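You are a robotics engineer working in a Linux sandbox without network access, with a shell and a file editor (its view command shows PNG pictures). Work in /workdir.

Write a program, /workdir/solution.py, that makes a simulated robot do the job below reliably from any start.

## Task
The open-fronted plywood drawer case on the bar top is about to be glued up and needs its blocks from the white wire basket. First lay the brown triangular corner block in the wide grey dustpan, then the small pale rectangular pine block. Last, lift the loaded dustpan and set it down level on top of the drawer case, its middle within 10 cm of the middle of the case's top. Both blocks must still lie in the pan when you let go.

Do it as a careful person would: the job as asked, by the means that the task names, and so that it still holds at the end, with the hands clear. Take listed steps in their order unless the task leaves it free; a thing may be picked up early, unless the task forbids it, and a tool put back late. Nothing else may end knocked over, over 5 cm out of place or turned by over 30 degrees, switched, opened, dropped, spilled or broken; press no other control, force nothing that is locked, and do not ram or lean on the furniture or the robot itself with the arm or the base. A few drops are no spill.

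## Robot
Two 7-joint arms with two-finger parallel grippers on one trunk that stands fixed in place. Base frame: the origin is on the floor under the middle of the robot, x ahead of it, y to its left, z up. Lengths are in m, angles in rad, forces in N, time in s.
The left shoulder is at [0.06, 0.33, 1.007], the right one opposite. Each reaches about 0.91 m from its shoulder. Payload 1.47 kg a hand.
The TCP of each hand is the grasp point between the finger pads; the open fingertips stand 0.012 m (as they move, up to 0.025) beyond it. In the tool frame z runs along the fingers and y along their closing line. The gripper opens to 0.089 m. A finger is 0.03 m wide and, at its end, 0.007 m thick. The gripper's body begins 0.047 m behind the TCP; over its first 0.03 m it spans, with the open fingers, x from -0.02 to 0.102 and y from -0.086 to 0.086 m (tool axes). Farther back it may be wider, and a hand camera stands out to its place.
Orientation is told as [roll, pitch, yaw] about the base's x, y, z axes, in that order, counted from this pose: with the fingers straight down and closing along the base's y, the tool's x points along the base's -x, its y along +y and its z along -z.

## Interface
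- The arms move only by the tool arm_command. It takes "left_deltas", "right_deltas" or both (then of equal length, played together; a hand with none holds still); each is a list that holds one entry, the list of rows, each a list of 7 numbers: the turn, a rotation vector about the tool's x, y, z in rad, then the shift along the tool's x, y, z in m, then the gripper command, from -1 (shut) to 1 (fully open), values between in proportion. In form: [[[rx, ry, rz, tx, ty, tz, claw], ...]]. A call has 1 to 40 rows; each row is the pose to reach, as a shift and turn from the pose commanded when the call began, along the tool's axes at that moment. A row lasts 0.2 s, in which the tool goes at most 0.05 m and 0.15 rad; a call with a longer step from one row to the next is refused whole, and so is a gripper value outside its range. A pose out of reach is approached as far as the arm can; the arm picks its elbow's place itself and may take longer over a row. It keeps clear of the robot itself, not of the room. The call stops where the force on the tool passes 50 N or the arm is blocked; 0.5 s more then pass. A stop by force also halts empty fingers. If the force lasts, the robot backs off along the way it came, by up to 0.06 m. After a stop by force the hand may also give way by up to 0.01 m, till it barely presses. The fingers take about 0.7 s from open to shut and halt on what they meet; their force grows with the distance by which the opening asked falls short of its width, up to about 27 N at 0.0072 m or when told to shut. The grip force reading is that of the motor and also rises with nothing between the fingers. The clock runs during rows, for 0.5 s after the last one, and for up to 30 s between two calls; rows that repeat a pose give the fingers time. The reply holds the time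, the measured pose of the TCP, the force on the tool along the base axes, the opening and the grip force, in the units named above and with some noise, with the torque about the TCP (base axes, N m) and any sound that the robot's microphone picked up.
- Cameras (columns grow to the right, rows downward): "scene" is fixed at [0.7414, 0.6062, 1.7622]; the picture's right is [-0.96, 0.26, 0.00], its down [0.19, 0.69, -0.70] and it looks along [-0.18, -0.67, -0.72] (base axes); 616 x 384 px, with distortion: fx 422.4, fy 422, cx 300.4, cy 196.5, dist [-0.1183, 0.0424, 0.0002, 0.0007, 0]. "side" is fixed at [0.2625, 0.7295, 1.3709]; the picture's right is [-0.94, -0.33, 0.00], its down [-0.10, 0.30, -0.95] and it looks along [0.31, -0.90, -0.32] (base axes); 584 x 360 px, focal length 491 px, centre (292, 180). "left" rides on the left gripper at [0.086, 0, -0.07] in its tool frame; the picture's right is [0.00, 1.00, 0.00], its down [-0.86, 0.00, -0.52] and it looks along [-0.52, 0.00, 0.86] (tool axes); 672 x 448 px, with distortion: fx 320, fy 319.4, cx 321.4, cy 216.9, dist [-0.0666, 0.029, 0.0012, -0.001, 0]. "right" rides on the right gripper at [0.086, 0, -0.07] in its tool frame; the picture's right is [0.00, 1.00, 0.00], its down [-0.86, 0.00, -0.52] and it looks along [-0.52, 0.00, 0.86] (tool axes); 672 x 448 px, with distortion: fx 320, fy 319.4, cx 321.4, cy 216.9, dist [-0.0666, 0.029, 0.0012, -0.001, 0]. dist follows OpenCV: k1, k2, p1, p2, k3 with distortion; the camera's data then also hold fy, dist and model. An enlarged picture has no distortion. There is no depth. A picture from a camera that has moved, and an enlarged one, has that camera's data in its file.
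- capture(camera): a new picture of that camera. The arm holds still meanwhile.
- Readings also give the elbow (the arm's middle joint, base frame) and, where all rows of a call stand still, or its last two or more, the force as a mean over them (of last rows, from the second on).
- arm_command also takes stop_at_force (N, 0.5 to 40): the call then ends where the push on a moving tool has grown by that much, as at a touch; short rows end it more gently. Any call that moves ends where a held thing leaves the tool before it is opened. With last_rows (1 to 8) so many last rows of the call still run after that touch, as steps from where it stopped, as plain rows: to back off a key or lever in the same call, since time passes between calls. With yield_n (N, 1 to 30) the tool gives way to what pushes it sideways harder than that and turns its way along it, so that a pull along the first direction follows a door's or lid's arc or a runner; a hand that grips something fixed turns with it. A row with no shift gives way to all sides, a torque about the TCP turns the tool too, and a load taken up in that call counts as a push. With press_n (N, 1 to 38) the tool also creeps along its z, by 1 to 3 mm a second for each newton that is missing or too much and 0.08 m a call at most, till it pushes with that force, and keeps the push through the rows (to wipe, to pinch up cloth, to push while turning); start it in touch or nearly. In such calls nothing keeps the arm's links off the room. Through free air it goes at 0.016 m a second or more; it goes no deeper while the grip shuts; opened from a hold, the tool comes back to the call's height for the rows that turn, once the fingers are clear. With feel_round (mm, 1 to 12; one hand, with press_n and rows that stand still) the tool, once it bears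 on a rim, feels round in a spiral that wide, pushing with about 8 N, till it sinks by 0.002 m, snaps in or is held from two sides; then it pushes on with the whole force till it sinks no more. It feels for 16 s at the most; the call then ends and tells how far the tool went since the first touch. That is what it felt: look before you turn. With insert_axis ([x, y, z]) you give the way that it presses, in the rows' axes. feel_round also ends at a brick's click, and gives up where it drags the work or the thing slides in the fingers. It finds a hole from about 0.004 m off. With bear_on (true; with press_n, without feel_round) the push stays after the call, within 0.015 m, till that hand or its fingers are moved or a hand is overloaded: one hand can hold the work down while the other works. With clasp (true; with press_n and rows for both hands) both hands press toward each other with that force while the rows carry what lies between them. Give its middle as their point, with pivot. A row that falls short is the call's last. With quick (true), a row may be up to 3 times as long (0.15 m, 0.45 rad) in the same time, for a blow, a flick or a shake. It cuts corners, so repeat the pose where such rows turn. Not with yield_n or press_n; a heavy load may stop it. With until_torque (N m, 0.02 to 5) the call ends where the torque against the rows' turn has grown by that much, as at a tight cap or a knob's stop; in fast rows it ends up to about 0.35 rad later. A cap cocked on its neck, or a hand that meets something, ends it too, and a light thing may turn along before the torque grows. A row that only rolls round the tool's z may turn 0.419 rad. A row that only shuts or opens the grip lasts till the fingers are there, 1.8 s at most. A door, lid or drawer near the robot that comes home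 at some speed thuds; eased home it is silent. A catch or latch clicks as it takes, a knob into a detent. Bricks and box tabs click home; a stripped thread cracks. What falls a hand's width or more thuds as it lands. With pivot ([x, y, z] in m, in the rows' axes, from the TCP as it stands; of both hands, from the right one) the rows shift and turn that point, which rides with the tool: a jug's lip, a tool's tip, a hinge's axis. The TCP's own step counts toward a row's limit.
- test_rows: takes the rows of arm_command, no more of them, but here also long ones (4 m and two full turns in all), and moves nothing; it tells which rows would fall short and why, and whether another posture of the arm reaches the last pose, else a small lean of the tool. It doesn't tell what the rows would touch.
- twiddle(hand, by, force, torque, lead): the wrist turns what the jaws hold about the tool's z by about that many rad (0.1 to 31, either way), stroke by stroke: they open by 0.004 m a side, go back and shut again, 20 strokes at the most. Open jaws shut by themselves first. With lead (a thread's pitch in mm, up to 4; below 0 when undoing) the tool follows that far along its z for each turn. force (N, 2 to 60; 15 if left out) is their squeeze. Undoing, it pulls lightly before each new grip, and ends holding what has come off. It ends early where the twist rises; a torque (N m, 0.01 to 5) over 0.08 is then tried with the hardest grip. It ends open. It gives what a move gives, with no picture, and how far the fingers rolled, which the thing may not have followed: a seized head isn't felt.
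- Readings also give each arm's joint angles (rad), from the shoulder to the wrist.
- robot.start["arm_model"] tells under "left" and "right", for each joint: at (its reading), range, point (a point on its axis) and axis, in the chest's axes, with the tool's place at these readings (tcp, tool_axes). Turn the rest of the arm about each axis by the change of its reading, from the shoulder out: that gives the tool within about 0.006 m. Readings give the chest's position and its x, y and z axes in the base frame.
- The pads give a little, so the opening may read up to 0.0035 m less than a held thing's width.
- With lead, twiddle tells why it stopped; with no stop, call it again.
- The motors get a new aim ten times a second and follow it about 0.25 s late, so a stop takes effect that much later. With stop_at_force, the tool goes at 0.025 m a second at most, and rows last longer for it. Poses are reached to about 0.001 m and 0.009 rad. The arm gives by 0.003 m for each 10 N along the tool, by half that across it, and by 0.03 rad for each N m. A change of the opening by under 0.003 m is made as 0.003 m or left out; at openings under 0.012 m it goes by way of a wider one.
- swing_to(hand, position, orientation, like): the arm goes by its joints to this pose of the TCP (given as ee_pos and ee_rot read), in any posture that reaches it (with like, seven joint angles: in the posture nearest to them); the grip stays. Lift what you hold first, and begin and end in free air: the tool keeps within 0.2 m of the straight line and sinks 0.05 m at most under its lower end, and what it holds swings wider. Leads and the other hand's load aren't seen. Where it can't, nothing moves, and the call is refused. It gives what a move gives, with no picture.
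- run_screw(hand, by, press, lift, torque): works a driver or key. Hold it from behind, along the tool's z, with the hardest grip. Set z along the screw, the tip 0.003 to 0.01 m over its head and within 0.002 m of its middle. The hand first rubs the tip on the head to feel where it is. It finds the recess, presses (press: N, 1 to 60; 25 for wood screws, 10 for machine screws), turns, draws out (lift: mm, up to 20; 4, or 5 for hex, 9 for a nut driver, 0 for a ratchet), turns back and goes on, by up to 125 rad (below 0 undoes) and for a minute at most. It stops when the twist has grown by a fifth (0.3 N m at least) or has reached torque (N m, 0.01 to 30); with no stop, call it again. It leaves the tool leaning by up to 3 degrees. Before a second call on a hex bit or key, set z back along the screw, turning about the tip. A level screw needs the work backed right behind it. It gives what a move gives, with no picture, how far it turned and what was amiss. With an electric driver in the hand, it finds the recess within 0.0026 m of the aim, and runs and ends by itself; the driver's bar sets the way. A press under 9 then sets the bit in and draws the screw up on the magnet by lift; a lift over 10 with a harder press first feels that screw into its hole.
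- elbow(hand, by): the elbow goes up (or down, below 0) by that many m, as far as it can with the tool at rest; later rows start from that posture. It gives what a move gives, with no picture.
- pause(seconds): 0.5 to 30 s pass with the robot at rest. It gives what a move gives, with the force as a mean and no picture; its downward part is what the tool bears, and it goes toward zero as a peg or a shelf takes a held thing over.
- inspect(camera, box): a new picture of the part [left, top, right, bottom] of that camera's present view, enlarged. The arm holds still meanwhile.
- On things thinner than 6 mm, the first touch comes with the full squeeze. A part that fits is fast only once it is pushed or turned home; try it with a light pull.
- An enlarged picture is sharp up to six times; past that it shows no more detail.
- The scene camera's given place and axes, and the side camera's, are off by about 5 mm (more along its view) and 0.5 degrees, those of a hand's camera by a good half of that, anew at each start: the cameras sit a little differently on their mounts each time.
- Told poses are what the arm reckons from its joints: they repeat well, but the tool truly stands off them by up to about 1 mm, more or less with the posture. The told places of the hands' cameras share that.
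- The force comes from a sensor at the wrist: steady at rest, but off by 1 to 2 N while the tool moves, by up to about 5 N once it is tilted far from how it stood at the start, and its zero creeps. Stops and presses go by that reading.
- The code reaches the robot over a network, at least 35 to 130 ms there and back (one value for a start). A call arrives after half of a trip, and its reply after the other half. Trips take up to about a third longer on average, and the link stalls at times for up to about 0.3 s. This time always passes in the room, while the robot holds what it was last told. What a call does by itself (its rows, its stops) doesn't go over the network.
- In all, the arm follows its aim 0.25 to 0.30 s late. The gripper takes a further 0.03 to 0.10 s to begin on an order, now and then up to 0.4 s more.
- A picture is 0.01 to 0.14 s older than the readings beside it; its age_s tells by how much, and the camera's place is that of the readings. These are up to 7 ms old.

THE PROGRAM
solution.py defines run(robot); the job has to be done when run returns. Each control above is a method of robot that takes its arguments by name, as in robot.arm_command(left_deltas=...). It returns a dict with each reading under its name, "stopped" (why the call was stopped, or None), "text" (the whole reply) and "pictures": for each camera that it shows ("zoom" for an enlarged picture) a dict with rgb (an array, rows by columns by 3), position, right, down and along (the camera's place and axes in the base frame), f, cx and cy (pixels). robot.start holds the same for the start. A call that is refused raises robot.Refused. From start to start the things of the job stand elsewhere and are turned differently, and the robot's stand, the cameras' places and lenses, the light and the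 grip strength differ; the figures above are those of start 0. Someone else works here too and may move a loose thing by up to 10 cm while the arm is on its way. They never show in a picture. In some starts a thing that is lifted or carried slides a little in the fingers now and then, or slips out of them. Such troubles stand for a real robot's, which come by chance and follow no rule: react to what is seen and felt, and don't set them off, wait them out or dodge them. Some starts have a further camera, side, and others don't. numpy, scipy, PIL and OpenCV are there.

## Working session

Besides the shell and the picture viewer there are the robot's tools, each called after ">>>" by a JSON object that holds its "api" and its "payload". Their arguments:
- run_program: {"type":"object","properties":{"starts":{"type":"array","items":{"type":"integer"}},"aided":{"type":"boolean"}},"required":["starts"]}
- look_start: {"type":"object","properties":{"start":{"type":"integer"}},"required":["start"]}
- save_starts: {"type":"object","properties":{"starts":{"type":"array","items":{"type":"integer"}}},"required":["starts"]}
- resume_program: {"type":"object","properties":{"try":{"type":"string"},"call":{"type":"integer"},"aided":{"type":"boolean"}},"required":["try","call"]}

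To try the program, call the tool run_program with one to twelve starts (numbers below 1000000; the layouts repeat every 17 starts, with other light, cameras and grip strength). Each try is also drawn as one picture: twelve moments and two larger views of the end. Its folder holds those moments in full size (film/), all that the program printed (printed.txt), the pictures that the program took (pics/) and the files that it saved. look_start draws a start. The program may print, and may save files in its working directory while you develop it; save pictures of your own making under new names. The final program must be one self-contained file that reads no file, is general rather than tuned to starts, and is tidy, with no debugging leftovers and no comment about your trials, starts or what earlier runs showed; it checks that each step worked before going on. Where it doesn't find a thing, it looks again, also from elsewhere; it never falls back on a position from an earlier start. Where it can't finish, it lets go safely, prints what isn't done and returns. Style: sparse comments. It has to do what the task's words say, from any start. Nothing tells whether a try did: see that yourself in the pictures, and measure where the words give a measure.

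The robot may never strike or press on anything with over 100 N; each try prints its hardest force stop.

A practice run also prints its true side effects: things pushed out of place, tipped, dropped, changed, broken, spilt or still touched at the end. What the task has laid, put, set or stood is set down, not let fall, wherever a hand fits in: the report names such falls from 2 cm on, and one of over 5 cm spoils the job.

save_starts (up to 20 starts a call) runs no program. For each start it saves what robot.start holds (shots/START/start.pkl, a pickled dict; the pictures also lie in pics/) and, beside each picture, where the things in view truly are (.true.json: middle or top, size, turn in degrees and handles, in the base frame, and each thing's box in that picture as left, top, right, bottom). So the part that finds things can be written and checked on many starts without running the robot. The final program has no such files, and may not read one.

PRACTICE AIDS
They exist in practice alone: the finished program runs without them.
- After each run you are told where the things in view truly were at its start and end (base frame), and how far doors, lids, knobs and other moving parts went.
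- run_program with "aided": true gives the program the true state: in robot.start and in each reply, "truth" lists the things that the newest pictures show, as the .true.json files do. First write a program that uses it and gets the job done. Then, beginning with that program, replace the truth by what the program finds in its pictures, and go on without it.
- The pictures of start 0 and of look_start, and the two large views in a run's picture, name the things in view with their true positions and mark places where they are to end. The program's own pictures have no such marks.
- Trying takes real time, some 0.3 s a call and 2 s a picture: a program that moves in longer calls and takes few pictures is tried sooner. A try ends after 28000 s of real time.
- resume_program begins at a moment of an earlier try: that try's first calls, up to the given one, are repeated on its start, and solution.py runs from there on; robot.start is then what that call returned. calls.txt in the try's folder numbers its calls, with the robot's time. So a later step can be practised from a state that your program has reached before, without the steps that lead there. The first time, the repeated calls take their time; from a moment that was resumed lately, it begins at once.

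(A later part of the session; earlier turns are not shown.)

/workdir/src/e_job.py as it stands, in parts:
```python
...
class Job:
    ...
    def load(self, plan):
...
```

```bash
cd /workdir; cat src/a_geometry.py src/c_arm.py
```

```text
"""Lay the corner block, then the pine block, in the dustpan and set the pan on the drawer case."""
from contextlib import suppress
from dataclasses import dataclass, replace
from functools import cache
from itertools import islice, product

import cv2
import numpy as np
from scipy.spatial import ConvexHull
from scipy.spatial.transform import Rotation

BAR = 0.895             # height of the bar top
CRUISE = 1.17           # TCP height that clears everything on the bar
FULL_OPEN = 0.0887
CASE_HEIGHT = 0.14
SCREW_HEIGHT = 0.025    # screws may stand proud near the ends of the case's top
BASKET_FLOOR, BASKET_RIM, BASKET_TOP = 0.006, 0.154, 0.172
PAN_BACK, PAN_STRIP, PAN_LIP, PAN_SIDE = -0.043, 0.126, 0.1685, 0.12
PAN_FLOOR, PAN_WALL, PAN_TOP = 0.003, 0.047, 0.064
HANDLE_END, HANDLE_RADIUS, HANDLE_AXIS = -0.17, 0.011, 0.047
CORNER, PINE, PAN, BASKET, CASE = "corner block", "pine block", "dustpan", "basket", "drawer case"
BLOCKS = (CORNER, PINE)
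UPRIGHT, SHIFTING, FREE = (1, 1, 0, 0, 0, 1), (1, 1, 1, 0, 0, 0), (1, 1, 1, 1, 1, 1)


class Setback(Exception):
    """A step did not go as planned."""


class Displaced(Setback):
    """A thing is no longer where the plan has it."""


class Impasse(Setback):
    """No way forward can be seen."""


# ---------------------------------------------------------------- geometry

def frame(x=0.0, y=0.0, z=0.0, yaw=0.0):
    """An upright frame, or a stack of them."""
    c, s = np.cos(yaw), np.sin(yaw)
    entries = np.stack(np.broadcast_arrays(c, -s, 0, x, s, c, 0, y, 0, 0, 1, z, 0, 0, 0, 1), -1)
    return entries.reshape(*entries.shape[:-1], 4, 4)


def grid(*axes):
    return np.stack(np.meshgrid(*axes, indexing="ij"), -1).reshape(-1, len(axes))


def tool_pose(position, heading, tilt=0.0, roll=0.0):
    """The hand camera lies toward heading; tilt swings the fingers that way."""
    pose = frame(*position)
    pose[:3, :3] = Rotation.from_euler("ZYX", [heading, -tilt, roll]).as_matrix() * [1, -1, -1]
    return pose


def tool_angles(pose):
    return Rotation.from_matrix(pose[:3, :3] * [1, -1, -1]).as_euler("ZYX") * [1, -1, 1]


def yaw_of(pose):
    return np.arctan2(pose[..., 1, 0], pose[..., 0, 0])


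def wrap(angle):
    return (angle + np.pi) % (2 * np.pi) - np.pi


def unit(vectors):
    return vectors / np.linalg.norm(vectors, axis=-1, keepdims=True)


def raised(pose, by):
    return frame(z=by) @ pose


def at_height(pose, z):
    pose = pose.copy()
    pose[..., 2, 3] = z
    return pose


def nudged(poses, steps):
    """Poses shifted, and turned about their own origins, by steps of six numbers."""
    turns = Rotation.from_rotvec(steps[..., 3:].reshape(-1, 3)).as_matrix().reshape(*steps.shape[:-1], 3, 3)
    result = np.broadcast_to(poses, (*steps.shape[:-1], 4, 4)).copy()
    result[..., :3, :3] = turns @ result[..., :3, :3]
    result[..., :3, 3] += steps[..., :3]
    return result


def moved(pose, points):
    """Points (n x 2 or n x 3) of a frame, or of a stack of frames, in the parent frame."""
    k = points.shape[-1]
    return points @ np.swapaxes(pose[..., :k, :k], -1, -2) + pose[..., None, :k, 3]


def apart(a, b):
    """Distance and angle between two poses."""
    turn = Rotation.from_matrix(a[:3, :3].T @ b[:3, :3]).magnitude()
    return np.linalg.norm(a[:3, 3] - b[:3, 3]), turn


def box(x0, x1, y0, y1):
    return np.array([[x0, y0], [x1, y0], [x1, y1], [x0, y1]], float)


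def along_edges(polygon, step):
    ends = zip(polygon, np.roll(polygon, -1, axis=0))
    return np.vstack([np.linspace(a, b, int(np.linalg.norm(b - a) / step) + 1, endpoint=False)
                      for a, b in ends])


def outside(polygon, points):
    """How far points lie outside a convex, counter-clockwise polygon (below 0: inside)."""
    edges = np.roll(polygon, -1, axis=0) - polygon
    normals = unit(edges[:, ::-1] * [1, -1])
    return (points[..., :2] @ normals.T - (normals * polygon).sum(1)).max(-1)


OUTLINE = {
    CORNER: np.array([[-0.05, -0.05], [0.05, -0.05], [-0.05, 0.05]]),
    PINE: box(-0.0575, 0.0575, -0.0175, 0.0175),
    PAN: box(PAN_BACK, PAN_LIP, -PAN_SIDE, PAN_SIDE),
    BASKET: box(-0.1, 0.1, -0.18, 0.18),
    CASE: box(-0.2, 0.2, -0.13, 0.13),
}
HEIGHT = {CORNER: 0.038, PINE: 0.019, PAN: PAN_WALL, BASKET: BASKET_RIM, CASE: CASE_HEIGHT}
CORNERS = {name: np.array([[*xy, z] for xy in OUTLINE[name] for z in (0, HEIGHT[name])]) for name in OUTLINE}
HANDLE = box(HANDLE_END, PAN_BACK, -HANDLE_RADIUS, HANDLE_RADIUS)
WALLS = {
    PAN: [(box(PAN_BACK, PAN_BACK + 0.012, -PAN_SIDE, PAN_SIDE), PAN_WALL), (HANDLE, PAN_TOP),
          (box(PAN_BACK, PAN_LIP, -PAN_SIDE, 0.003 - PAN_SIDE), PAN_WALL),
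          (box(PAN_BACK, PAN_LIP, PAN_SIDE - 0.003, PAN_SIDE), PAN_WALL)],
    BASKET: [(box(-0.104, -0.097, -0.18, 0.18), BASKET_RIM), (box(0.097, 0.104, -0.18, 0.18), BASKET_RIM),
             (box(-0.1, 0.1, -0.197, -0.177), BASKET_TOP), (box(-0.1, 0.1, 0.177, 0.197), BASKET_TOP)],
}


def resting(name, roll, yaw):
    """The pose in which a thing that is turned like this stands on the origin."""
    pose = np.eye(4)
    pose[:3, :3] = Rotation.from_euler("zx", [yaw, roll], degrees=True).as_matrix()
    corners = moved(pose, CORNERS[name])
    pose[:3, 3] = -np.append(corners[:, :2].mean(0), corners[:, 2].min())
    return pose


# A block lies flat, unless it has tumbled onto a narrow side.
STANCES = {CORNER: [resting(CORNER, 0, 0), resting(CORNER, 90, 0), resting(CORNER, 90, -135)],
           PINE: [resting(PINE, 0, 0), resting(PINE, 90, 0)],
           PAN: [frame()], BASKET: [frame()], CASE: [frame()]}


def stance_of(name, pose):
    return int(np.argmax([stance[2, :3] @ pose[2, :3] for stance in STANCES[name]]))


def footprint(name, pose):
    corners = moved(pose, CORNERS[name])[:, :2]
    return corners[ConvexHull(corners).vertices]


def lean(name, pose):
    return np.arccos(min(max(stance[2, :3] @ pose[2, :3] for stance in STANCES[name]), 1))


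def displacement(name, a, b):
    gaps = moved(a, CORNERS[name])[:, None] - moved(b, CORNERS[name])
    return np.linalg.norm(gaps, axis=-1).min(1).max()


def solids(poses, names):
    """The named things as upright prisms: outline and height of the top."""
    prisms = []
    for name in names:
        pose = poses[name]
        if name in WALLS:
            prisms += [(moved(pose, outline), pose[2, 3] + top) for outline, top in WALLS[name]]
        else:
            prisms.append((footprint(name, pose), moved(pose, CORNERS[name])[:, 2].max()))
    return prisms


def clearance(points, radii, prisms):
    gap = np.full(points.shape[:-1], 1.0)
    for outline, top in prisms:
        gap = np.minimum(gap, np.maximum(outside(outline, points), points[..., 2] - top))
    return (gap - radii).min(-1)


def fingertip(opening):
    """How far the fingertips stand beyond the TCP; they advance on an arc as they shut."""
    return np.sqrt(0.055 ** 2 - (opening / 2 - 0.009) ** 2) - 0.03


@cache
def hand_spheres(opening):
    """Centres (tool frame) and radii of spheres that cover the hand."""
    y, tip = opening / 2, fingertip(opening)
    limbs = [((0, -0.032, -0.069), (0, 0.032, -0.069), 0.024),
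             ((0, -0.02, -0.105), (0, 0.02, -0.105), 0.036),
             ((0, -0.013, -0.16), (0, 0.013, -0.16), 0.04),
             ((0, 0, -0.2), (0, 0, -0.25), 0.048),
             ((0.04, 0, -0.125), (0.085, 0, -0.093), 0.009)]
    for s in (-1, 1):
        limbs += [((-0.049, s * 0.012, -0.088), (-0.049, s * 0.012, -0.116), 0.008),
                  ((0.097, s * 0.006, -0.075), (0.105, s * 0.006, -0.09), 0.008),
                  ((-0.012, s * (y + 0.0035), tip - 0.003), (0.012, s * (y + 0.0035), tip - 0.003), 0.004),
                  ((-0.009, s * (y + 0.007), tip - 0.018), (0.009, s * (y + 0.007), tip - 0.018), 0.007),
                  ((-0.008, s * (y + 0.009), tip - 0.04), (0.008, s * (y + 0.009), tip - 0.04), 0.009),
                  ((0, s * (y + 0.012), tip - 0.05), (0, s * (y + 0.035), tip - 0.083), 0.009)]
    spheres = np.array([[*centre, r] for a, b, r in limbs
                        for centre in np.linspace(a, b, int(np.linalg.norm(np.subtract(a, b)) / (2 * r)) + 2)])
    return spheres[:, :3], spheres[:, 3]


# ---------------------------------------------------------------- arms

class Arm:
    STRETCH = 0.632     # greatest shoulder-to-wrist distance that is planned with
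    TWIST = 2.6         # greatest turn of the hand from the middle of its range

    def __init__(self, robot, name, readings):
        self.robot, self.name, self.readings = robot, name, readings
        model = robot.start["arm_model"][name]
        self.shoulder = np.add(model["point"][0], robot.start["chest position"])
        self.side = np.sign(self.shoulder[1])
        self.winding = -np.sign(np.dot(model["axis"][6], model["tool_axes"][2]))
        self.opening = FULL_OPEN
        self.holding = None
        self.mishaps = []       # tool poses that did not work out

    @property
    def pose(self):
        pose = frame(*self.readings[self.name + "_ee_pos"])
        pose[:3, :3] = Rotation.from_euler("xyz", self.readings[self.name + "_ee_rot"]).as_matrix() * [-1, 1, -1]
        return pose

    @property
    def gap(self):
        return self.readings[self.name + "_finger_gap"]

    @property
    def joints(self):
        return self.readings[self.name + "_joint angles"]

    @property
    def twist(self):
        return self.winding * self.joints[6]

    @property
    def load_pose(self):
        return self.pose @ np.linalg.inv(self.holding.pose)

    @property
    def has_pan(self):
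        return bool(self.holding) and self.holding.name == PAN

    def bearing(self, point):
        return np.arctan2(point[1] - self.shoulder[1], point[0] - self.shoulder[0])

    def wrist(self, poses):
        """Centre of the wrist and twist of the hand at these tool poses."""
        axis = poses[..., :3, 2]
        knuckle = poses[..., :3, 3] - 0.247 * axis
        outward = knuckle - self.shoulder
        outward = unit(outward - axis * (outward * axis).sum(-1, keepdims=True))
        twist = np.arccos(np.clip((outward * poses[..., :3, 0]).sum(-1), -1, 1))
        return knuckle - 0.076 * outward, twist

    def spheres(self):
        """Centres and radii of spheres that cover the hand and the forearm as they stand."""
        centres, radii = hand_spheres(FULL_OPEN if self.gap > 0.04 else 0.02)
        forearm = np.linspace(self.readings[self.name + "_elbow"], self.wrist(self.pose)[0], 6)
        return np.vstack([moved(self.pose, centres), forearm]), np.append(radii, [0.05] * len(forearm))

    def strain(self, *poses):
        """A cost that grows toward the limits of the arm and is infinite beyond them."""
        cost = 0.0
        for pose in poses:
            wrist, twist = self.wrist(pose)
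            stretch = np.linalg.norm(wrist - self.shoulder, axis=-1)
            radius = np.linalg.norm((wrist - self.shoulder)[..., :2], axis=-1)
            here = 30 * np.maximum(stretch - 0.59, 0) + np.maximum(twist - 1.6, 0) + 0.1 * twist
            for mishap in self.mishaps:
                here = here + 2 * (np.linalg.norm((pose - mishap) * [1, 1, 1, 15], axis=(-2, -1)) < 0.5)
            possible = (stretch < self.STRETCH) & (radius > 0.17) & (twist < self.TWIST)
            cost = np.maximum(cost, np.where(possible, here, np.inf))
        return cost

    def room(self, poses, opening, prisms):
        """Least distance from the hand and wrist at these poses to the prisms."""
        centres, radii = hand_spheres(opening)
        points = np.concatenate([moved(poses, centres), self.wrist(poses)[0][..., None, :]], axis=-2)
        return clearance(points, np.append(radii, 0.06), prisms)

    def eased(self, pose):
        """The pose with the fingers swung outward as far as it takes to reach it; the pan is never swung."""
        bearing = self.bearing(pose[:3, 3])
        axis = np.array([0, 0, 0, np.sin(bearing), -np.cos(bearing), 0])
        for swing in [0] if self.has_pan else np.arange(0, 1.0, 0.05):
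            trial = nudged(pose, swing * axis)
            if np.linalg.norm(self.wrist(trial)[0] - self.shoulder) < self.STRETCH - 0.01:
                break
        return trial

    def coordinates(self, pose, twist=0.0):
        """Position and angles of a pose, with the heading wound as near to this twist of the hand as can be."""
        heading, tilt, roll = tool_angles(pose)
        centre = self.bearing(pose[:3, 3]) + twist
        return np.array([*pose[:3, 3], centre + wrap(heading - centre), tilt, roll])

    def between(self, a, b, count):
        return [tool_pose(v[:3], *v[3:]) for v in np.linspace(a, b, count + 1)]

    def path(self, waypoints, step, turn):
        """Short steps through the waypoints; large turns go through the middle of the hand's range."""
        poses, last = [], self.coordinates(self.pose, self.twist)
        for waypoint in waypoints:
            goal = self.coordinates(waypoint)
            if abs(wrap(goal[3] - last[3])) < 0.3:
                goal[3] = last[3] + wrap(goal[3] - last[3])
            probes = self.between(last, goal, 8)
            need = 8 * np.max([apart(a, b) for a, b in zip(probes, probes[1:])], axis=0) / [step, turn]
            poses += self.between(last, goal, int(need.max()) + 1)[1:]
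            last = goal
        return poses

    def call(self, control, **arguments):
        """Use one of the robot's controls; returns why it stopped, and raises if the load is lost."""
        try:
            reply = getattr(self.robot, control)(**arguments)
        except self.robot.Refused as refusal:
            raise Setback(f"the robot refused a move: {refusal}") from None
        self.readings.update(reply)
        if self.holding and (self.gap < 0.001 or "left the tool" in (reply["stopped"] or "")):
            lost, self.holding = self.holding, None
            raise Setback(f"the {lost.name} slipped out of the fingers")
        return reply["stopped"]

    def send(self, poses, **options):
        origin, rows = np.linalg.inv(self.pose), []
        claw = 2 * self.opening / FULL_OPEN - 1
        for pose in poses:
            delta = origin @ pose
            rows.append([float(v) for v in (*Rotation.from_matrix(delta[:3, :3]).as_rotvec(), *delta[:3, 3], claw)])
        return self.call("arm_command", **{self.name + "_deltas": [rows]}, **options)

    def mishap(self, pose, complaint):
        self.mishaps.append(pose)
        return Setback(complaint)

    def move(self, *waypoints, step=0.04):
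        """Go through free air; raises if the arm is stopped or falls short."""
        step, turn = (min(step, 0.02), 0.06) if self.has_pan else (step, 0.12)
        poses = self.path(waypoints, step, turn)
        chunk = min(40, int(2.8 / turn))
        for i in range(0, len(poses), chunk):
            stopped = self.send(poses[i:i + chunk])
            shift, angle = apart(self.pose, poses[i:i + chunk][-1])
            if stopped or shift > 0.012 or angle > 0.08:
                raise self.mishap(waypoints[-1], f"the {self.name} arm did not arrive ({stopped or 'out of reach'})")

    def feel(self, goal, force):
        """Go slowly toward the goal until something is touched; returns the distance left."""
        poses = self.path([goal], 0.005, 0.05)
        for i in range(0, len(poses), 40):
            if self.send(poses[i:i + 40], stop_at_force=force):
                break
        return apart(self.pose, goal)[0]

    def creep(self, goal):
        """Go slowly where room is short; raises at a touch."""
        if self.feel(goal, 5) > 0.005:
            raise self.mishap(goal, f"the {self.name} hand met something on its way")

    def wipe(self, shift):
        """Press down lightly and draw the hand along."""
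        start = self.pose
        poses = [start] * 10 + self.path([frame(*shift) @ start], 0.004, 0.05)
        self.send(poses, press_n=5, insert_axis=(-start[2, :3]).tolist())

    def set_fingers(self, opening):
        if opening != self.opening:
            self.opening = opening
            self.send([self.pose])

    def grasp(self, grip):
        self.set_fingers(0.0)
        if self.gap < 0.001 or abs(self.gap - grip.width) > 0.005:
            self.set_fingers(grip.opening)
            raise self.mishap(self.pose, f"the fingers did not close well on the {grip.name}")
        self.holding = grip

    def release(self):
        opening, self.holding = self.holding.opening, None
        self.set_fingers(opening)

    def raise_elbow(self):
        """Keep the elbow at its highest, so that the links stay off the things on the bar."""
        axis = unit(self.wrist(self.pose)[0] - self.shoulder)
        elbow = self.readings[self.name + "_elbow"] - self.shoulder
        elbow -= axis * (elbow @ axis)
        sag = np.linalg.norm(elbow) * np.linalg.norm(axis[:2]) - elbow[2]
        if sag > 0.015:
            self.call("elbow", hand=self.name, by=float(sag))

    def swing(self, goal, like):
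        angles = Rotation.from_matrix(goal[:3, :3] * [-1, 1, -1]).as_euler("xyz")
        with suppress(Setback):
            self.call("swing_to", hand=self.name, position=goal[:3, 3].tolist(), orientation=angles.tolist(),
                      like=list(map(float, like)))

    def cross_over(self, goal):
        """Go by the joints into the posture that has the elbow up, or else along a straight line."""
        start, joints = self.pose, self.joints
        bearing = self.bearing(self.wrist(goal)[0])
        twist = wrap(tool_angles(goal)[0] - bearing)
        self.swing(goal, [-self.winding * bearing, 0.3, 0, 1.2, 0, 1.8, self.winding * twist])
        if self.joints[5] < 0:
            # The wrist has come out bent over backward, where it has little play.
            self.swing(start, joints)
        shift, angle = apart(self.pose, goal)
        if shift > 0.005 or angle > 0.05:
            self.move(goal)

    def travel(self, goal):
        """Rise to cruising height, cross over and come straight down to the goal."""
        start = self.pose
        if np.linalg.norm((goal - start)[:2, 3]) < 0.03 and apart(start, goal)[1] < 0.5:
            return self.move(goal)
        first, last = (pose if pose[2, 3] > CRUISE else self.eased(at_height(pose, max(CRUISE, pose[2, 3] + 0.07)))
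                       for pose in (start, goal))
        if first is not start:
            self.move(first)
        if self.holding:
            way = self.between(self.coordinates(first, self.twist), self.coordinates(last), 5)
            self.move(*map(self.eased, way[1:]))
        else:
            self.cross_over(last)
        self.raise_elbow()
        if last is not goal:
            self.move(goal)

    def park(self):
        """Stand aside, with the camera on the middle of the bar."""
        self.travel(tool_pose((0.42, self.side * 0.56, 1.38), -self.side * 0.6, 1.0))
```

```bash
cd /workdir; cat src/e_job.py
```

```text
# ---------------------------------------------------------------- the job

class Job:
    def __init__(self, robot):
        readings = dict(robot.start)
        self.arms = [Arm(robot, name, readings) for name in ("left", "right")]
        self.eyes = Eyes(robot, self.arms)
        self.poses = {}
        self.origin = None      # where the held thing was picked up
        self.slack = 0.0        # grows while things keep seeming to have moved
        self.set_down = False   # a pan that has slipped onto the case is lifted and set down anew

    def confirm(self, arm, name, tolerance=0.012):
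        before, now = self.poses[name], self.eyes.track(arm, name, self.poses)
        self.poses = with_moved(self.poses, name, now)
        if displacement(name, before, now) > tolerance + self.slack:
            self.slack += 0.003
            raise Displaced(f"the {name} has moved")

    def close_in(self, arm, name, tool, height):
        """Come down from a height to the lead-in of a tool pose, watching the thing; returns the corrected pose."""
        for other in self.arms:
            if other is not arm and not arm.holding:
                other.park()
        kind = arm.holding.name if arm.holding else name
        tool = np.linalg.inv(self.poses[name]) @ tool
        arm.travel(arm.eased(at_height(lead_in(kind, self.poses[name] @ tool), height)))
        self.confirm(arm, name)
        arm.creep(lead_in(kind, self.poses[name] @ tool))
        self.confirm(arm, name)
        arm.move(lead_in(kind, self.poses[name] @ tool))
        return self.poses[name] @ tool

    def take(self, arm, grip, height):
        arm.opening = grip.opening
        tool = self.close_in(arm, grip.name, self.poses[grip.name] @ grip.pose, height)
        try:
            arm.creep(tool)
            arm.grasp(grip)
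        except Setback:
            arm.move(lead_in(grip.name, arm.pose), step=0.01)
            raise
        self.origin = arm.load_pose

    def let_go(self, arm):
        name = arm.holding.name
        self.poses = with_moved(self.poses, name, arm.load_pose)
        arm.release()
        arm.move(lead_in(name, arm.pose), step=0.01)

    def put_down(self, arm, goal):
        """Lower what is held until the surface bears it, which is early if it has slid down in the fingers."""
        name, tool = arm.holding.name, goal @ arm.holding.pose
        force, slide = (6, 0.055) if name == PAN else (3, 0.035)
        # An early stop is only believed once another push gets no further.
        before = np.inf
        while 0.023 < (left := arm.feel(raised(tool, -0.015), force)) < before - 0.004:
            before = left
        if not -0.013 < arm.pose[2, 3] - tool[2, 3] < slide:
            raise arm.mishap(tool, f"the {name} did not come to rest where it should")
        arm.holding = replace(arm.holding, pose=np.linalg.inv(goal) @ arm.pose)
        self.let_go(arm)

    def load(self, plan):
        arm, grip, name, side = plan.arm, plan.grip, plan.grip.name, plan.side
        height = hover_height(self.poses, name)
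        self.take(arm, grip, height)
        tool = arm.pose
        if within(self.poses, name, BASKET):
            # Draw away from the wires, which would catch the block.
            corners = corners_in(self.poses, name, BASKET)[:, :2]
            excess = corners - np.clip(corners, (-0.089, -0.169), (0.089, 0.169))
            tool[:2, 3] -= self.poses[BASKET][:2, :2] @ (excess.min(0) + excess.max(0))
        arm.move(raised(tool, 0.02), step=0.01)
        arm.move(at_height(tool, height), step=0.025)
        for _ in range(3):
            with suppress(Displaced):
                tool = plan.goal @ grip.pose
                tool = self.close_in(arm, PAN, tool, tool[2, 3] + 0.16)
                return self.put_down(arm, tool @ np.linalg.inv(grip.pose))
            plan = plan_lay(arm, self.poses, grip, spots_in_pan(self.poses, name, side))
            if not plan:
                raise Setback("the pan has moved out of reach")
        raise Setback("the pan does not stay in place")

    def drag(self, plan):
        arm, name = plan.arm, plan.grip.name
        shift = (plan.goal - self.poses[name])[:3, 3]
        arm.opening = 0.0
        tool = self.close_in(arm, name, self.poses[name] @ plan.grip.pose, hover_height(self.poses, name))
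        if not 0.002 < arm.feel(raised(tool, -0.01), 3) < 0.022:
            raise arm.mishap(tool, f"the top of the {name} was not felt where it should be")
        arm.wipe(shift)
        arm.move(lead_in(name, arm.pose), step=0.01)

    def allow_for_slide(self, arm):
        arm.holding = replace(arm.holding, pose=np.linalg.inv(self.eyes.held_pan(arm)) @ arm.pose)

    def carry(self, plan, onto_case):
        arm, goal = plan.arm, plan.goal
        height = carry_height(self.poses, goal)
        self.take(arm, plan.grip, self.poses[PAN][2, 3] + 0.2)
        self.set_down = False
        arm.move(raised(arm.pose, 0.025), step=0.005)
        arm.move(at_height(self.origin, height) @ arm.holding.pose)
        self.allow_for_slide(arm)
        arm.move(*(at_height(pan, height) @ arm.holding.pose for pan in (self.origin, goal)))
        if onto_case:
            spot = np.linalg.inv(self.poses[CASE]) @ goal
            try:
                self.confirm(arm, CASE, 0.025)
            except Displaced:
                goal = self.poses[CASE] @ spot
                arm.move(at_height(goal, height) @ arm.holding.pose)
        self.put_down(arm, goal)
        self.set_down = True

    def recover(self):
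        """Put what is held back where it came from, or failing that straight down."""
        for arm in self.arms:
            with suppress(Setback):
                if arm.holding:
                    arm.travel(arm.eased(at_height(self.origin @ arm.holding.pose, CRUISE + 0.001)))
                    self.put_down(arm, self.origin)
            with suppress(Setback):
                if arm.holding:
                    arm.feel(at_height(arm.pose, BAR), 5)
                    self.let_go(arm)

    def is_delivered(self):
        pan = np.linalg.inv(self.poses[CASE]) @ self.poses[PAN]
        middles = moved(pan, np.array([(0, 0), OUTLINE[PAN].mean(0)]))
        return self.set_down and pan[2, 3] > CASE_HEIGHT / 2 and np.linalg.norm(middles, axis=1).max() < 0.088

    def left_to_do(self):
        if not self.poses:
            return ["nothing has been moved"]
        return ([f"the {name} is not in the pan" for name in BLOCKS if not lies_in_pan(self.poses, name)]
                + ["the pan has not been set on the middle of the case"] * (not self.is_delivered()))

    def advance(self):
        """Do what comes next, as things stand."""
        arms, poses, blocks = self.arms, self.poses, []
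        for name in BLOCKS:
            # A block that leans in the pan or lies on its lip is laid anew, if it can be.
            if lies_in_pan(poses, name, PAN_STRIP) and lean(name, poses[name]) < 0.1:
                continue
            room = grip_room(arms, poses, name)
            if room < 0.005 and not blocks:
                if plan := plan_drag(arms, poses, name):
                    return self.drag(plan)
                if room < 0 and not within(poses, name, PAN):
                    raise Impasse(f"the {name} cannot be gripped")
            if room >= 0 or not lies_in_pan(poses, name):
                blocks.append(name)
        # A pan that is held by its wall can jolt its load out, so it is rather shifted to where the handle serves.
        for grips in (BY_HANDLE, ANY_GRIP):
            # The corner block is laid anew if the pan cannot be carried with it on that side.
            for todo in (blocks, [name for name in BLOCKS if name == CORNER or name in blocks]):
                if plan := plan_rest(arms, poses, todo, grips):
                    return self.load(plan) if todo else self.carry(plan, onto_case=True)
            if plan := plan_shift(arms, poses, blocks, grips, self.eyes.clutter(poses)):
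                return self.carry(plan, onto_case=False)
        raise Impasse("the pan is out of reach")


def run(robot):
    job, setbacks = Job(robot), []
    for _ in range(40):
        try:
            job.poses = job.eyes.survey(job.poses, len(setbacks))
            if not job.left_to_do():
                print("Done: both blocks lie in the pan, which stands on the middle of the case.")
                return
            job.advance()
            setbacks, job.slack = [], 0.0
        except Setback as setback:
            print(f"Setback: {setback}.")
            setbacks.append(setback)
            job.recover()
        if sum(isinstance(setback, Impasse) for setback in setbacks[-4:]) == 4:
            break
    for arm in job.arms:
        with suppress(Setback):
            arm.park()
    reasons = job.left_to_do() + [str(setback) for setback in setbacks[-1:]]
    print("Not done:", "; ".join(reasons or ["the result could not be checked"]) + ".")
```

View /workdir/runs/038_start102/film.png

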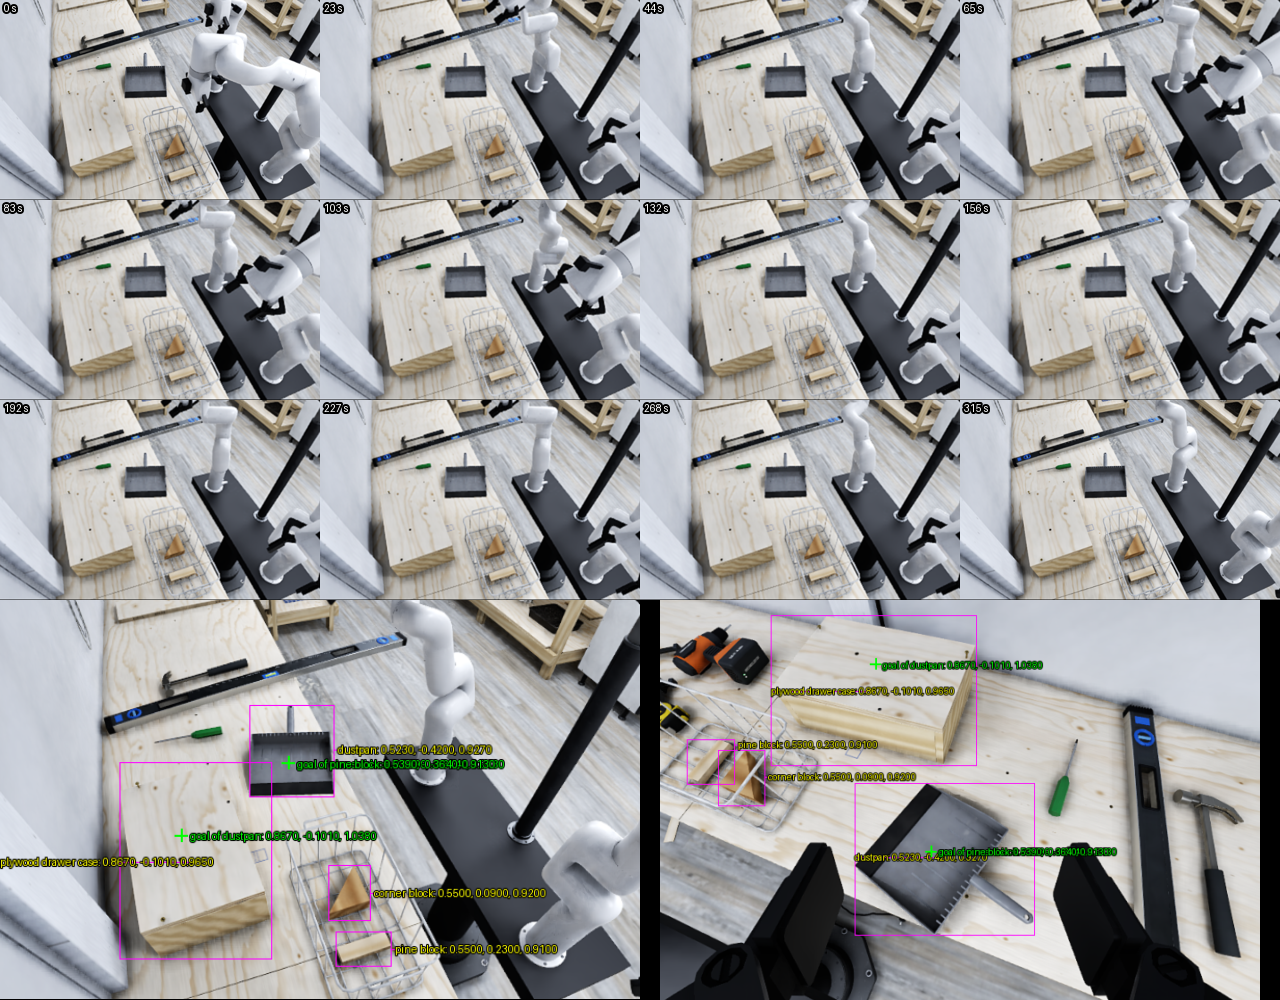

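```bash
cd /workdir; cat dev/build.sh; cat dev/lg.sh; cat src/b_track.py
```

```text
#!/bin/bash
# usage: build.sh stub|dev|final
cd /workdir
join() { for f in "$@"; do cat $f; echo; echo; done; }
case $1 in
 stub) join src/a_geometry.py dev/stub.py src/c_arm.py src/d_plan.py src/e_job.py dev/logwrap.py > solution.py;;
 dev) join src/a_geometry.py src/b_*.py src/c_arm.py src/d_plan.py src/e_job.py dev/logwrap.py > solution.py;;
 drop) join src/a_geometry.py src/b_*.py src/c_arm.py src/d_plan.py src/e_job.py dev/dropwrap.py dev/logwrap.py > solution.py;;
 final) join src/a_geometry.py src/b_*.py src/c_arm.py src/d_plan.py src/e_job.py | sed -e :a -e '/^\n*$/{$d;N;ba' -e '}' > solution.py;;
esac
python3 -m py_compile solution.py && rm -rf __pycache__; wc -l solution.py
#!/bin/bash
# lg.sh run from to : compact log
awk -v a=$2 -v b=$3 '/^[0-9]+ /{n=$1} n>=a&&n<=b' /workdir/runs/$1/log.txt | sed -e 's/arm_command //; s/sfNone //; s/ q\[[^]]*\]//; s/  */ /g; s/, /,/g' | grep -v '^[0-9]* capture [a-z]*$' | cut -c1-${4:-170}
# The quality from which a match is believed; things come before those that they may bear.
SURE = {CASE: 0.25, BASKET: 0.45, PAN: 0.3, CORNER: 0.35, PINE: 0.37}
FLOORS = {CASE: CASE_HEIGHT, BASKET: BASKET_FLOOR, PAN: PAN_FLOOR}


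def ground_for(name, poses):
    """A function that gives the height at which a thing would stand at given places."""
    holders = [holder for holder in list(FLOORS)[:list(SURE).index(name)] if holder in poses]

    def heights(places):
        z = np.full(len(places), BAR)
        for holder in holders:
            z[outside(footprint(holder, poses[holder]), places) < 0] = poses[holder][2, 3] + FLOORS[holder]
        return z
    return heights


def find_near(name, views, poses):
    """The best match around a thing's last known pose, in the same stance."""
    known = poses[name]
    looks, leaning = LOOKS[name][stance_of(name, known)], lean(name, known) > 0.01
    stayed = looks.refine(views, known[None], 0.008, FREE if leaning else UPRIGHT)
    shifted = looks.search(views, known, (0.11, 0.11), ground_for(name, poses))
    return shifted if shifted.quality > stayed.quality + (-0.08 if leaning else 0.04) else stayed


def find_within(name, views, poses, centre, spread):
    """The best match in an area; a block may also stand on a narrow side, or lean on something."""
    ground = ground_for(name, poses)
    matches = [looks.search(views, centre, spread, ground) for looks in LOOKS[name]]
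    best = max(matches, key=lambda match: match.quality + 0.04 * (match is matches[0]))
    if name in BLOCKS:
        leaning = LOOKS[name][stance_of(name, best.pose)].refine(views, np.array([best.pose] * 4), 0.015, FREE)
        corners = moved(leaning.pose, CORNERS[name])
        rests = abs((corners[:, 2] - ground(corners)).min()) < 0.008
        if rests and leaning.quality > best.quality + 0.08 and lean(name, leaning.pose) > 0.17:
            return leaning
    return best


def find(name, views, poses):
    """Look where a thing was, then in what may hold it, then on the whole bar, until it shows clearly."""
    matches = [find_near(name, views, poses)] if name in poses else []
    areas = [(poses[holder], (0.2, 0.2)) for holder in (BASKET, PAN) if name in BLOCKS and holder in poses]
    for area in areas + [(frame(x=0.65), (0.4, 0.8))]:
        if all(match.quality < 1.5 * SURE[name] for match in matches):
            matches.append(find_within(name, views, poses, *area))
    return max(matches, key=lambda match: match.quality)


class Eyes:
    CUBE = grid(*[(-1, 1)] * 3)

    def __init__(self, robot, arms):
        self.robot, self.arms = robot, arms
        self.bar_colours, self.mounts = {}, {}
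        self.overviews = []

    def view(self, camera, sought=None):
        """A new picture with the robot and its load blanked out. A camera's first picture also calibrates it."""
        view = View(self.robot.capture(camera=camera)["pictures"][camera])
        for arm in self.arms:
            if arm.name != camera:
                for centre, radius in zip(*arm.spheres()):
                    view.hide(centre + radius * self.CUBE)
        if camera not in self.bar_colours:
            self.bar_colours[camera] = view.bar_colour()
        view.balance(*self.bar_colours[camera])
        for arm in self.arms:
            if arm.name == camera:
                if camera not in self.mounts:
                    pads = pad_looks(arm.gap).refine([view], arm.pose[None], 0.004, SHIFTING, 0.0003)
                    self.mounts[camera] = (np.linalg.inv(arm.pose) @ pads.pose)[:3, 3] * (pads.quality > 0.1)
                view.position -= arm.pose[:3, :3] @ self.mounts[camera]
                for hull in finger_hulls(arm.gap):
                    view.hide(moved(arm.pose, hull))
            if arm.holding and arm.holding.name != sought:
                corners = moved(arm.load_pose, CORNERS[arm.holding.name])
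                view.hide(corners + 0.15 * (corners - corners.mean(0)))
        return view

    def cameras(self, arm):
        return [arm.name] + [other.name for other in self.arms if other is not arm] + ["scene"]

    def survey(self, known, retries):
        """Find everything, looking from further places as long as something is unclear."""
        poses, missing, self.overviews = dict(known), list(SURE), []
        for spread, strictness in zip(np.roll((0.26, 0.45, 0.14), -retries), (1.3, 1, 0.8)):
            for x, z, tilt in ((0.45, 1.41, 1.0), (0.43, 1.36, 0.55)):
                for arm in sorted(self.arms, key=lambda arm: arm.pose[2, 3]):
                    arm.travel(arm.eased(tool_pose((x, arm.side * spread, z), 0, tilt)))
                    arm.set_fingers(FULL_OPEN)
                self.overviews += [self.view(arm.name) for arm in self.arms]
            for name in list(missing):
                match = find(name, self.overviews, poses)
                expected = name in known and displacement(name, match.pose, known[name]) < 0.025
                if match.quality > strictness * SURE[name] * (0.75 if expected else 1):
                    poses[name] = match.pose
                    missing.remove(name)
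            if not missing:
                return poses
        raise Impasse(f"the {' and the '.join(missing)} could not be found")

    def track(self, arm, name, poses):
        """Find a thing again. A full view from this hand corrects its pose; other views only tell of a move."""
        views = []
        for camera in self.cameras(arm):
            views.append(self.view(camera))
            match = find_near(name, views, poses)
            stayed = displacement(name, match.pose, poses[name]) < 0.025
            if match.quality > SURE[name] and (stayed or match.seen > 0.75):
                exact = len(views) == 1 and match.seen > 0.7
                return match.pose if exact or not stayed else poses[name]
        if stayed and match.quality > SURE[name] / 2:
            return poses[name]
        raise Setback(f"the {name} is not to be seen at its place")

    def held_pan(self, arm):
        """The pose of the pan in the hand; slight differences from what is expected are left out as noise."""
        expected = arm.load_pose
        views = [self.view(camera, PAN) for camera in self.cameras(arm)]
        match = LOOKS[PAN][0].refine(views, np.array([expected, raised(expected, -0.03)]), 0.01, FREE)
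        if match.quality < SURE[PAN] / 2:
            return expected
        if lean(PAN, match.pose) > 0.12:
            return match.pose
        return at_height(expected, match.pose[2, 3]) if expected[2, 3] - match.pose[2, 3] > 0.015 else expected

    def clutter(self, poses):
        """Places where the bar top is not bare, leaving out the pan and specks like knots in the wood."""
        xs, ys = np.arange(0.2, 1.05, 0.01), np.arange(-0.9, 0.9, 0.01)
        places = grid(xs, ys, [BAR])
        light, warmth = np.swapaxes([view.colours(places) for view in self.overviews], 0, 1)
        bare = ((light > -0.5) & (warmth > -0.07) & (warmth < 0.5)).sum(0) > np.isfinite(light).sum(0) / 3
        taken = cv2.blur(np.float32(~bare).reshape(len(xs), -1), (3, 3)).ravel() > 0.3
        for part in (OUTLINE[PAN], HANDLE):
            taken &= outside(moved(poses[PAN], part), places) > 0.04
        return places[taken]
```

```bash
cd /workdir; cat dev/logwrap.py; dev/build.sh dev; sed -i 's/for _ in range(40):/for _ in range(3):/' solution.py; python - <<'E'
import pickle,glob
print(glob.glob('shots/*')[:50])
E
```

```text
import pickle, time as _time, builtins
_run=run
_NAMES={'corner block':CORNER,'pine block':PINE,'dustpan':PAN,'freezer basket':BASKET,'plywood drawer case':CASE}
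class _Log:
    def __init__(s,robot):
        s._r=robot; s.start=robot.start; s.Refused=robot.Refused; s.n=0; s.last={t['name']:t for t in robot.start.get('truth',[])}; s.now=dict(s.last); s.f=open('log.txt','w'); s.pic=None; s.k=0
    def say(s,line): s.f.write(line+'\n'); s.f.flush()
    def __getattr__(s,name):
        fn=getattr(s._r,name)
        def call(**k):
            try: r=fn(**k)
            except s.Refused as e: s.say(f'REFUSED {name} {e}'); raise
            s.n+=1
            h='left' if 'left_deltas' in k else 'right' if 'right_deltas' in k else k.get('hand')
            line=f'{s.n} {name} {k.get("camera","")}'
            if name=='capture': s.pic=r['pictures'][k['camera']]
            if h:
                line+=f"{h} n{len(k.get(h+'_deltas',[[]])[0])} sf{k.get('stop_at_force')} t{r['t']} p{r[h+'_ee_pos']} r{np.round(np.degrees(r[h+'_ee_rot']))} q{np.round(r[h+'_joint angles'],1).tolist()} e{r[h+'_elbow'][2]:.2f} gap{r[h+'_finger_gap']} F{r[h+'_contact_force']} T{r[h+'_wrist_torque']} {(r['stopped'] or '')[:90]} {r.get('sound','')}"
                extra=[l for l in r['text'].split('\n') if not l.startswith(('t:','left_','right_','chest','truth','left joints','right joints','stopped in'))]
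                if extra: line+=' |'+' '.join(extra)[:200]
            for t in r.get('truth',[]):
                o=s.last.get(t['name']); s.now[t['name']]=t
                if o and 'yaw' in t and (np.linalg.norm(np.subtract(o['centre'],t['centre']))>0.0015 or abs(o['yaw']-t['yaw'])>1 or abs(o.get('tilt',0)-t.get('tilt',0))>1):
                    line+=f"\n      ~ {t['name']} {t['centre']} yaw {t['yaw']} tilt {t.get('tilt')} z {t['foot_top_z']}"
                    s.last[t['name']]=t
                if not o: s.last[t['name']]=t
            s.say(line)
            return r
        return call
def run(robot):
    L=_Log(robot); pr=builtins.print; G=globals()
    def p(*a,**k):
        pr(f'[{L.n}]',*a,**k); L.say('### '+' '.join(map(str,a)))
    G['print']=p
    view0=Eyes.view
    def view(self,camera,*a,**k):
        v=view0(self,camera,*a,**k); v.file=f'w{L.n:03d}_{camera}.pkl'; v.camera=camera
        pickle.dump(dict(picture=L.pic,hidden=np.packbits(v.hidden),position=v.position,colour=self.bar_colours[camera],mounts=dict(self.mounts)),open(v.file,'wb')); return v
    Eyes.view=view; depth=[0]
    def describe(name,pose):
        c=moved(pose,CORNERS[name].mean(0)[None])[0]; s=f'at {np.round(c,3).tolist()} yaw{np.degrees(yaw_of(pose)):.0f} st{stance_of(name,pose)} lean{np.degrees(lean(name,pose)):.0f}'
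        t={_NAMES.get(k):v for k,v in L.now.items()}.get(name)
        if t and 'yaw' in t:
            if t.get('tilt',0)>3: return s+f" TRUE {t['centre']} tilt {t['tilt']}",None
            T=frame(*t['centre'][:2],t['foot_top_z'][0],np.radians(t['yaw'])); dy=np.degrees(wrap(yaw_of(pose)-yaw_of(T)))
            if LOOKS[name][0].period<4: dy=(dy+90)%180-90
            e=(c-moved(T,CORNERS[name].mean(0)[None])[0])*1000
            return s+f' err {e[0]:+.0f},{e[1]:+.0f},{e[2]:+.0f} {dy:+.1f}deg',T
        return s,None
    def wrap_find(fname):
        f0=G[fname]
        def f(name,views,poses):
            depth[0]+=1; t=_time.process_time(); m=f0(name,views,poses); depth[0]-=1
            if not depth[0]:
                s,T=describe(name,m.pose); L.k+=1
                L.say(f"  ? {L.k} {fname} {name} v{len(views)} q{m.quality:.2f} s{m.seen:.2f} {s} {_time.process_time()-t:.1f}s")
                pickle.dump(dict(fn=fname,name=name,views=[v.file for v in views],poses=dict(poses),pose=m.pose,quality=m.quality,true=T),open(f'f{L.k:03d}.pkl','wb'))
            return m
        G[fname]=f
    wrap_find('find'); wrap_find('find_near')
    held0=Eyes.held_pan
    def held(self,arm):
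        r=held0(self,arm); L.say(f'  ? held sag {arm.load_pose[2,3]-r[2,3]:.3f} '+describe(PAN,r)[0]); return r
    Eyes.held_pan=held
    for m in ('load','drag','carry'):
        def mk(m,f0):
            def f(self,plan,*a,**k):
                L.say(f"### {m} {plan.grip.name} {plan.arm.name} cost {plan.cost:.2f} grip {np.round(plan.grip.pose[:3,3],3)} {np.round(np.degrees(tool_angles(plan.grip.pose)))} open {plan.grip.opening:.3f} goal {np.round(plan.goal[:3,3],3)} {np.degrees(yaw_of(plan.goal)):.0f} {a} {k}")
                if m=='drag' or k.get('onto_case') is False: pr(f'[{L.n}]',m,plan.grip.name)
                return f0(self,plan,*a,**k)
            return f
        setattr(Job,m,mk(m,getattr(Job,m)))
    _run(L)
1391 solution.py
['shots/3', 'shots/8', 'shots/5', 'shots/9', 'shots/2', 'shots/13', 'shots/6', 'shots/14', 'shots/103', 'shots/7', 'shots/0', 'shots/10', 'shots/15', 'shots/45', 'shots/12', 'shots/16', 'shots/4', 'shots/1']
```

>>> {"api": "run_program", "payload": {"starts": [102], "aided": true}}

```text
start 102: the program ran to its end; ended at 32 s after 20 calls; force stops 0; side effects: none; picture: runs/039_start102/film.png
truly, at the start (base frame, m): corner block middle [0.55, 0.09, 0.92], turned -90.0 degrees; dustpan middle [0.523, -0.42, 0.927], turned 74.0 degrees; pine block middle [0.55, 0.23, 0.91], turned 0.0 degrees; plywood drawer case middle [0.867, -0.101, 0.965], turned 93.0 degrees; freezer basket middle [0.55, 0.16, 0.98], turned 0.0 degrees; heavy program button middle [0.4, -0.058, 0.815], slid to -0.0 (shut 0.0, open 0.002); normal program button middle [0.4, -0.081, 0.815], slid to -0.0 (shut 0.0, open 0.002); eco program button middle [0.4, -0.105, 0.815], slid to -0.0 (shut 0.0, open 0.002); glass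 program button middle [0.4, -0.128, 0.815], slid to -0.0 (shut 0.0, open 0.002); rapid program button middle [0.4, -0.152, 0.815], slid to -0.0 (shut 0.0, open 0.002); tape hook middle [0.583, 0.388, 0.917], slid to -0.0 (shut 0.0, open 0.6)
truly, at the end (base frame, m): corner block middle [0.55, 0.09, 0.92], turned -90.0 degrees; dustpan middle [0.523, -0.42, 0.927], turned 74.0 degrees; pine block middle [0.55, 0.23, 0.91], turned 0.0 degrees; plywood drawer case middle [0.867, -0.101, 0.965], turned 93.0 degrees
truly, parts that move: heavy program button slides from 0 (shut) to 2 (open) mm: -0 at the start, -0 to -0 on the way, -0 at the end; normal program button slides from 0 (shut) to 2 (open) mm: -0 at the start, -0 to -0 on the way, -0 at the end; eco program button slides from 0 (shut) to 2 (open) mm: -0 at the start, -0 to -0 on the way, -0 at the end; glass program button slides from 0 (shut) to 2 (open) mm: -0 at the start, -0 to -0 on the way, -0 at the end; rapid program button slides from 0 (shut) to 2 (open) mm: -0 at the start, -0 to -0 on the way, -0 at the end; tape hook slides from 0 (shut) to 600 (open) mm: -0 at the start, -0 to -0 on the way, -0 at the end
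[6] Setback: the right arm did not arrive (out of reach).
[11] Setback: the right arm did not arrive (out of reach).
[13] Setback: the right arm did not arrive (out of reach).
[16] Not done: nothing has been moved; the right arm did not arrive (out of reach).
```

```bash
cd /workdir; cut -c1-330 runs/039_start102/log.txt; python - <<'E'
import pickle,numpy as np
s=pickle.load(open('shots/103/start.pkl','rb'))
for h in ('left','right'):
    m=s['arm_model'][h]
    for k,v in m.items(): print(h,k,np.round(v,3).tolist())
E
```

```text
1 swing_to left n0 sfNone t4.2 p[0.4499, 0.2597, 1.4103] r[   0.   57. -180.] q[0.3, -0.6, -0.0, 1.8, -0.3, 1.0, 0.3] e1.27 gap0.0887 F[-0.3, -0.7, 0.2] T[0.06, 0.0, 0.08]  
2 swing_to right n0 sfNone t9.9 p[0.4494, -0.2601, 1.4102] r[   0.   57. -180.] q[-0.7, 0.2, 1.6, 0.7, 2.3, -1.5, -2.7] e1.29 gap0.0887 F[-0.2, 0.2, 0.2] T[-0.01, 0.05, -0.03]  
REFUSED swing_to it found no way there; nothing moved
3 capture left
4 capture right
5 arm_command left n4 sfNone t11.9 p[0.4301, 0.2598, 1.3604] r[ -0.  32. 180.] q[0.3, -0.4, -0.0, 1.5, -0.2, 1.6, 0.3] e1.30 gap0.0887 F[0.2, -0.6, 0.0] T[0.08, 0.02, 0.04]  
6 arm_command right n4 sfNone t12.9 p[0.4466, -0.2599, 1.401] r[   0.   54. -180.] q[-0.1, 0.2, 1.0, 0.5, 2.3, -1.7, -2.8] e1.28 gap0.0887 F[0.2, 0.1, 0.3] T[0.02, 0.11, -0.01]   |right hand out of reach, approached as far as the arm can: row 1 (row 1: joint 6 at its end (1 is at the shoulder); short by 0.004 m and 0.052 rad)
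### Setback: the right arm did not arrive (out of reach).
7 swing_to left n0 sfNone t14.6 p[0.4498, 0.4501, 1.4107] r[ -0.  57. 180.] q[-0.5, -0.6, -0.0, 1.7, 0.5, 1.1, -0.5] e1.28 gap0.0887 F[-0.4, -0.4, 0.0] T[0.04, -0.04, 0.04]  
8 swing_to right n0 sfNone t22.8 p[0.4489, -0.4498, 1.4085] r[   0.   58. -180.] q[-0.2, 0.3, -0.9, 0.5, -2.1, -1.6, 2.7] e1.28 gap0.0887 F[-0.3, 0.3, 0.2] T[-0.01, 0.05, -0.02]  
REFUSED swing_to it found no way there; nothing moved
9 capture left
10 capture right
11 arm_command right n4 sfNone t24.0 p[0.4484, -0.4496, 1.4069] r[ -0.  57. 180.] q[-0.2, 0.3, -0.9, 0.5, -2.2, -1.6, 2.7] e1.28 gap0.0887 F[0.2, 0.2, 0.1] T[0.0, 0.07, -0.02]   |right hand out of reach, approached as far as the arm can: row 1 (row 1: joint 6 at its end (1 is at the shoulder); short by 0.01 m and 0.105 rad)
### Setback: the right arm did not arrive (out of reach).
REFUSED swing_to it found no way there; nothing moved
12 swing_to right n0 sfNone t25.0 p[0.4483, -0.4498, 1.4067] r[ -0.  57. 180.] q[-0.2, 0.3, -0.9, 0.5, -2.2, -1.6, 2.7] e1.28 gap0.0887 F[0.0, 0.2, 0.1] T[0.0, 0.06, -0.03]  
13 arm_command right n8 sfNone t26.4 p[0.4491, -0.352, 1.407] r[   0.   57. -179.] q[0.6, -0.0, -0.7, 0.8, -3.0, -1.4, 3.1] e1.30 gap0.0887 F[0.2, -0.1, 0.1] T[0.02, 0.07, 0.02]   |right hand out of reach, approached as far as the arm can: row 3 (row 3: joint 5, 7 at its end (1 is at the shoulder); short by 0.018 m and 0.0 rad)
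### Setback: the right arm did not arrive (out of reach).
14 swing_to left n0 sfNone t28.1 p[0.4206, 0.5601, 1.3797] r[  0.  57. 146.] q[-0.3, -0.1, -0.8, 1.3, 1.0, 1.8, -1.3] e1.30 gap0.0887 F[-0.2, -0.4, -0.4] T[0.02, -0.06, 0.06]  
REFUSED swing_to it found no way there; nothing moved
15 swing_to right n0 sfNone t29.1 p[0.4487, -0.352, 1.4072] r[   0.   57. -179.] q[0.6, -0.0, -0.7, 0.8, -3.0, -1.4, 3.1] e1.30 gap0.0887 F[-0.1, 0.1, 0.2] T[0.02, 0.06, 0.0]  
16 arm_command right n6 sfNone t32.1 p[0.4339, -0.4551, 1.3917] r[   0.   58. -162.] q[-0.9, 0.3, 0.3, 0.5, -2.5, -1.7, 2.5] e1.27 gap0.0887 F[0.0, 0.2, 0.3] T[0.01, 0.07, -0.01]   |right hand out of reach, approached as far as the arm can: row 4 (row 4: joint 6 at its end (1 is at the shoulder); short by 0.036 m and 0.105 rad)
### Not done: nothing has been moved; the right arm did not arrive (out of reach).
left at [0.875, -0.014, 0.075, 1.391, 0.001, 1.765, -2.192]
left range [[-3.054, 3.054], [-2.025, 2.059], [-3.054, 3.054], [-0.052, 3.159], [-3.054, 3.054], [-1.658, 3.107], [-3.054, 3.054]]
left point [[0.06, 0.33, 0.0], [0.06, 0.33, 0.0], [0.057, 0.333, 0.293], [0.088, 0.291, 0.294], [0.274, 0.029, 0.436], [0.274, 0.029, 0.436], [0.319, -0.032, 0.339]]
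left axis [[0.0, 0.0, -1.0], [0.768, 0.641, 0.0], [0.009, -0.011, -1.0], [0.813, 0.582, 0.001], [-0.571, 0.798, -0.193], [0.814, 0.582, 0.0], [0.0, -0.0, 1.0]]Traceback (most recent call last):
  File "<stdin>", line 5, in <module>
    return _wrapfunc(a, 'round', decimals=decimals, out=out)
    return _wrapit(obj, method, *args, **kwds)
    result = getattr(arr, method)(*args, **kwds)
numpy._core._exceptions._UFuncOutputCastingError: Cannot cast ufunc 'multiply' output from dtype('float64') to dtype('bool') with casting rule 'same_kind'
```

>>> {"api": "save_starts", "payload": {"starts": [102]}}

```text
shots/102: start.pkl, pics/000_scene.true.json, pics/000_right.true.json, pics/000_left.true.json, pics/000_side.true.json
```

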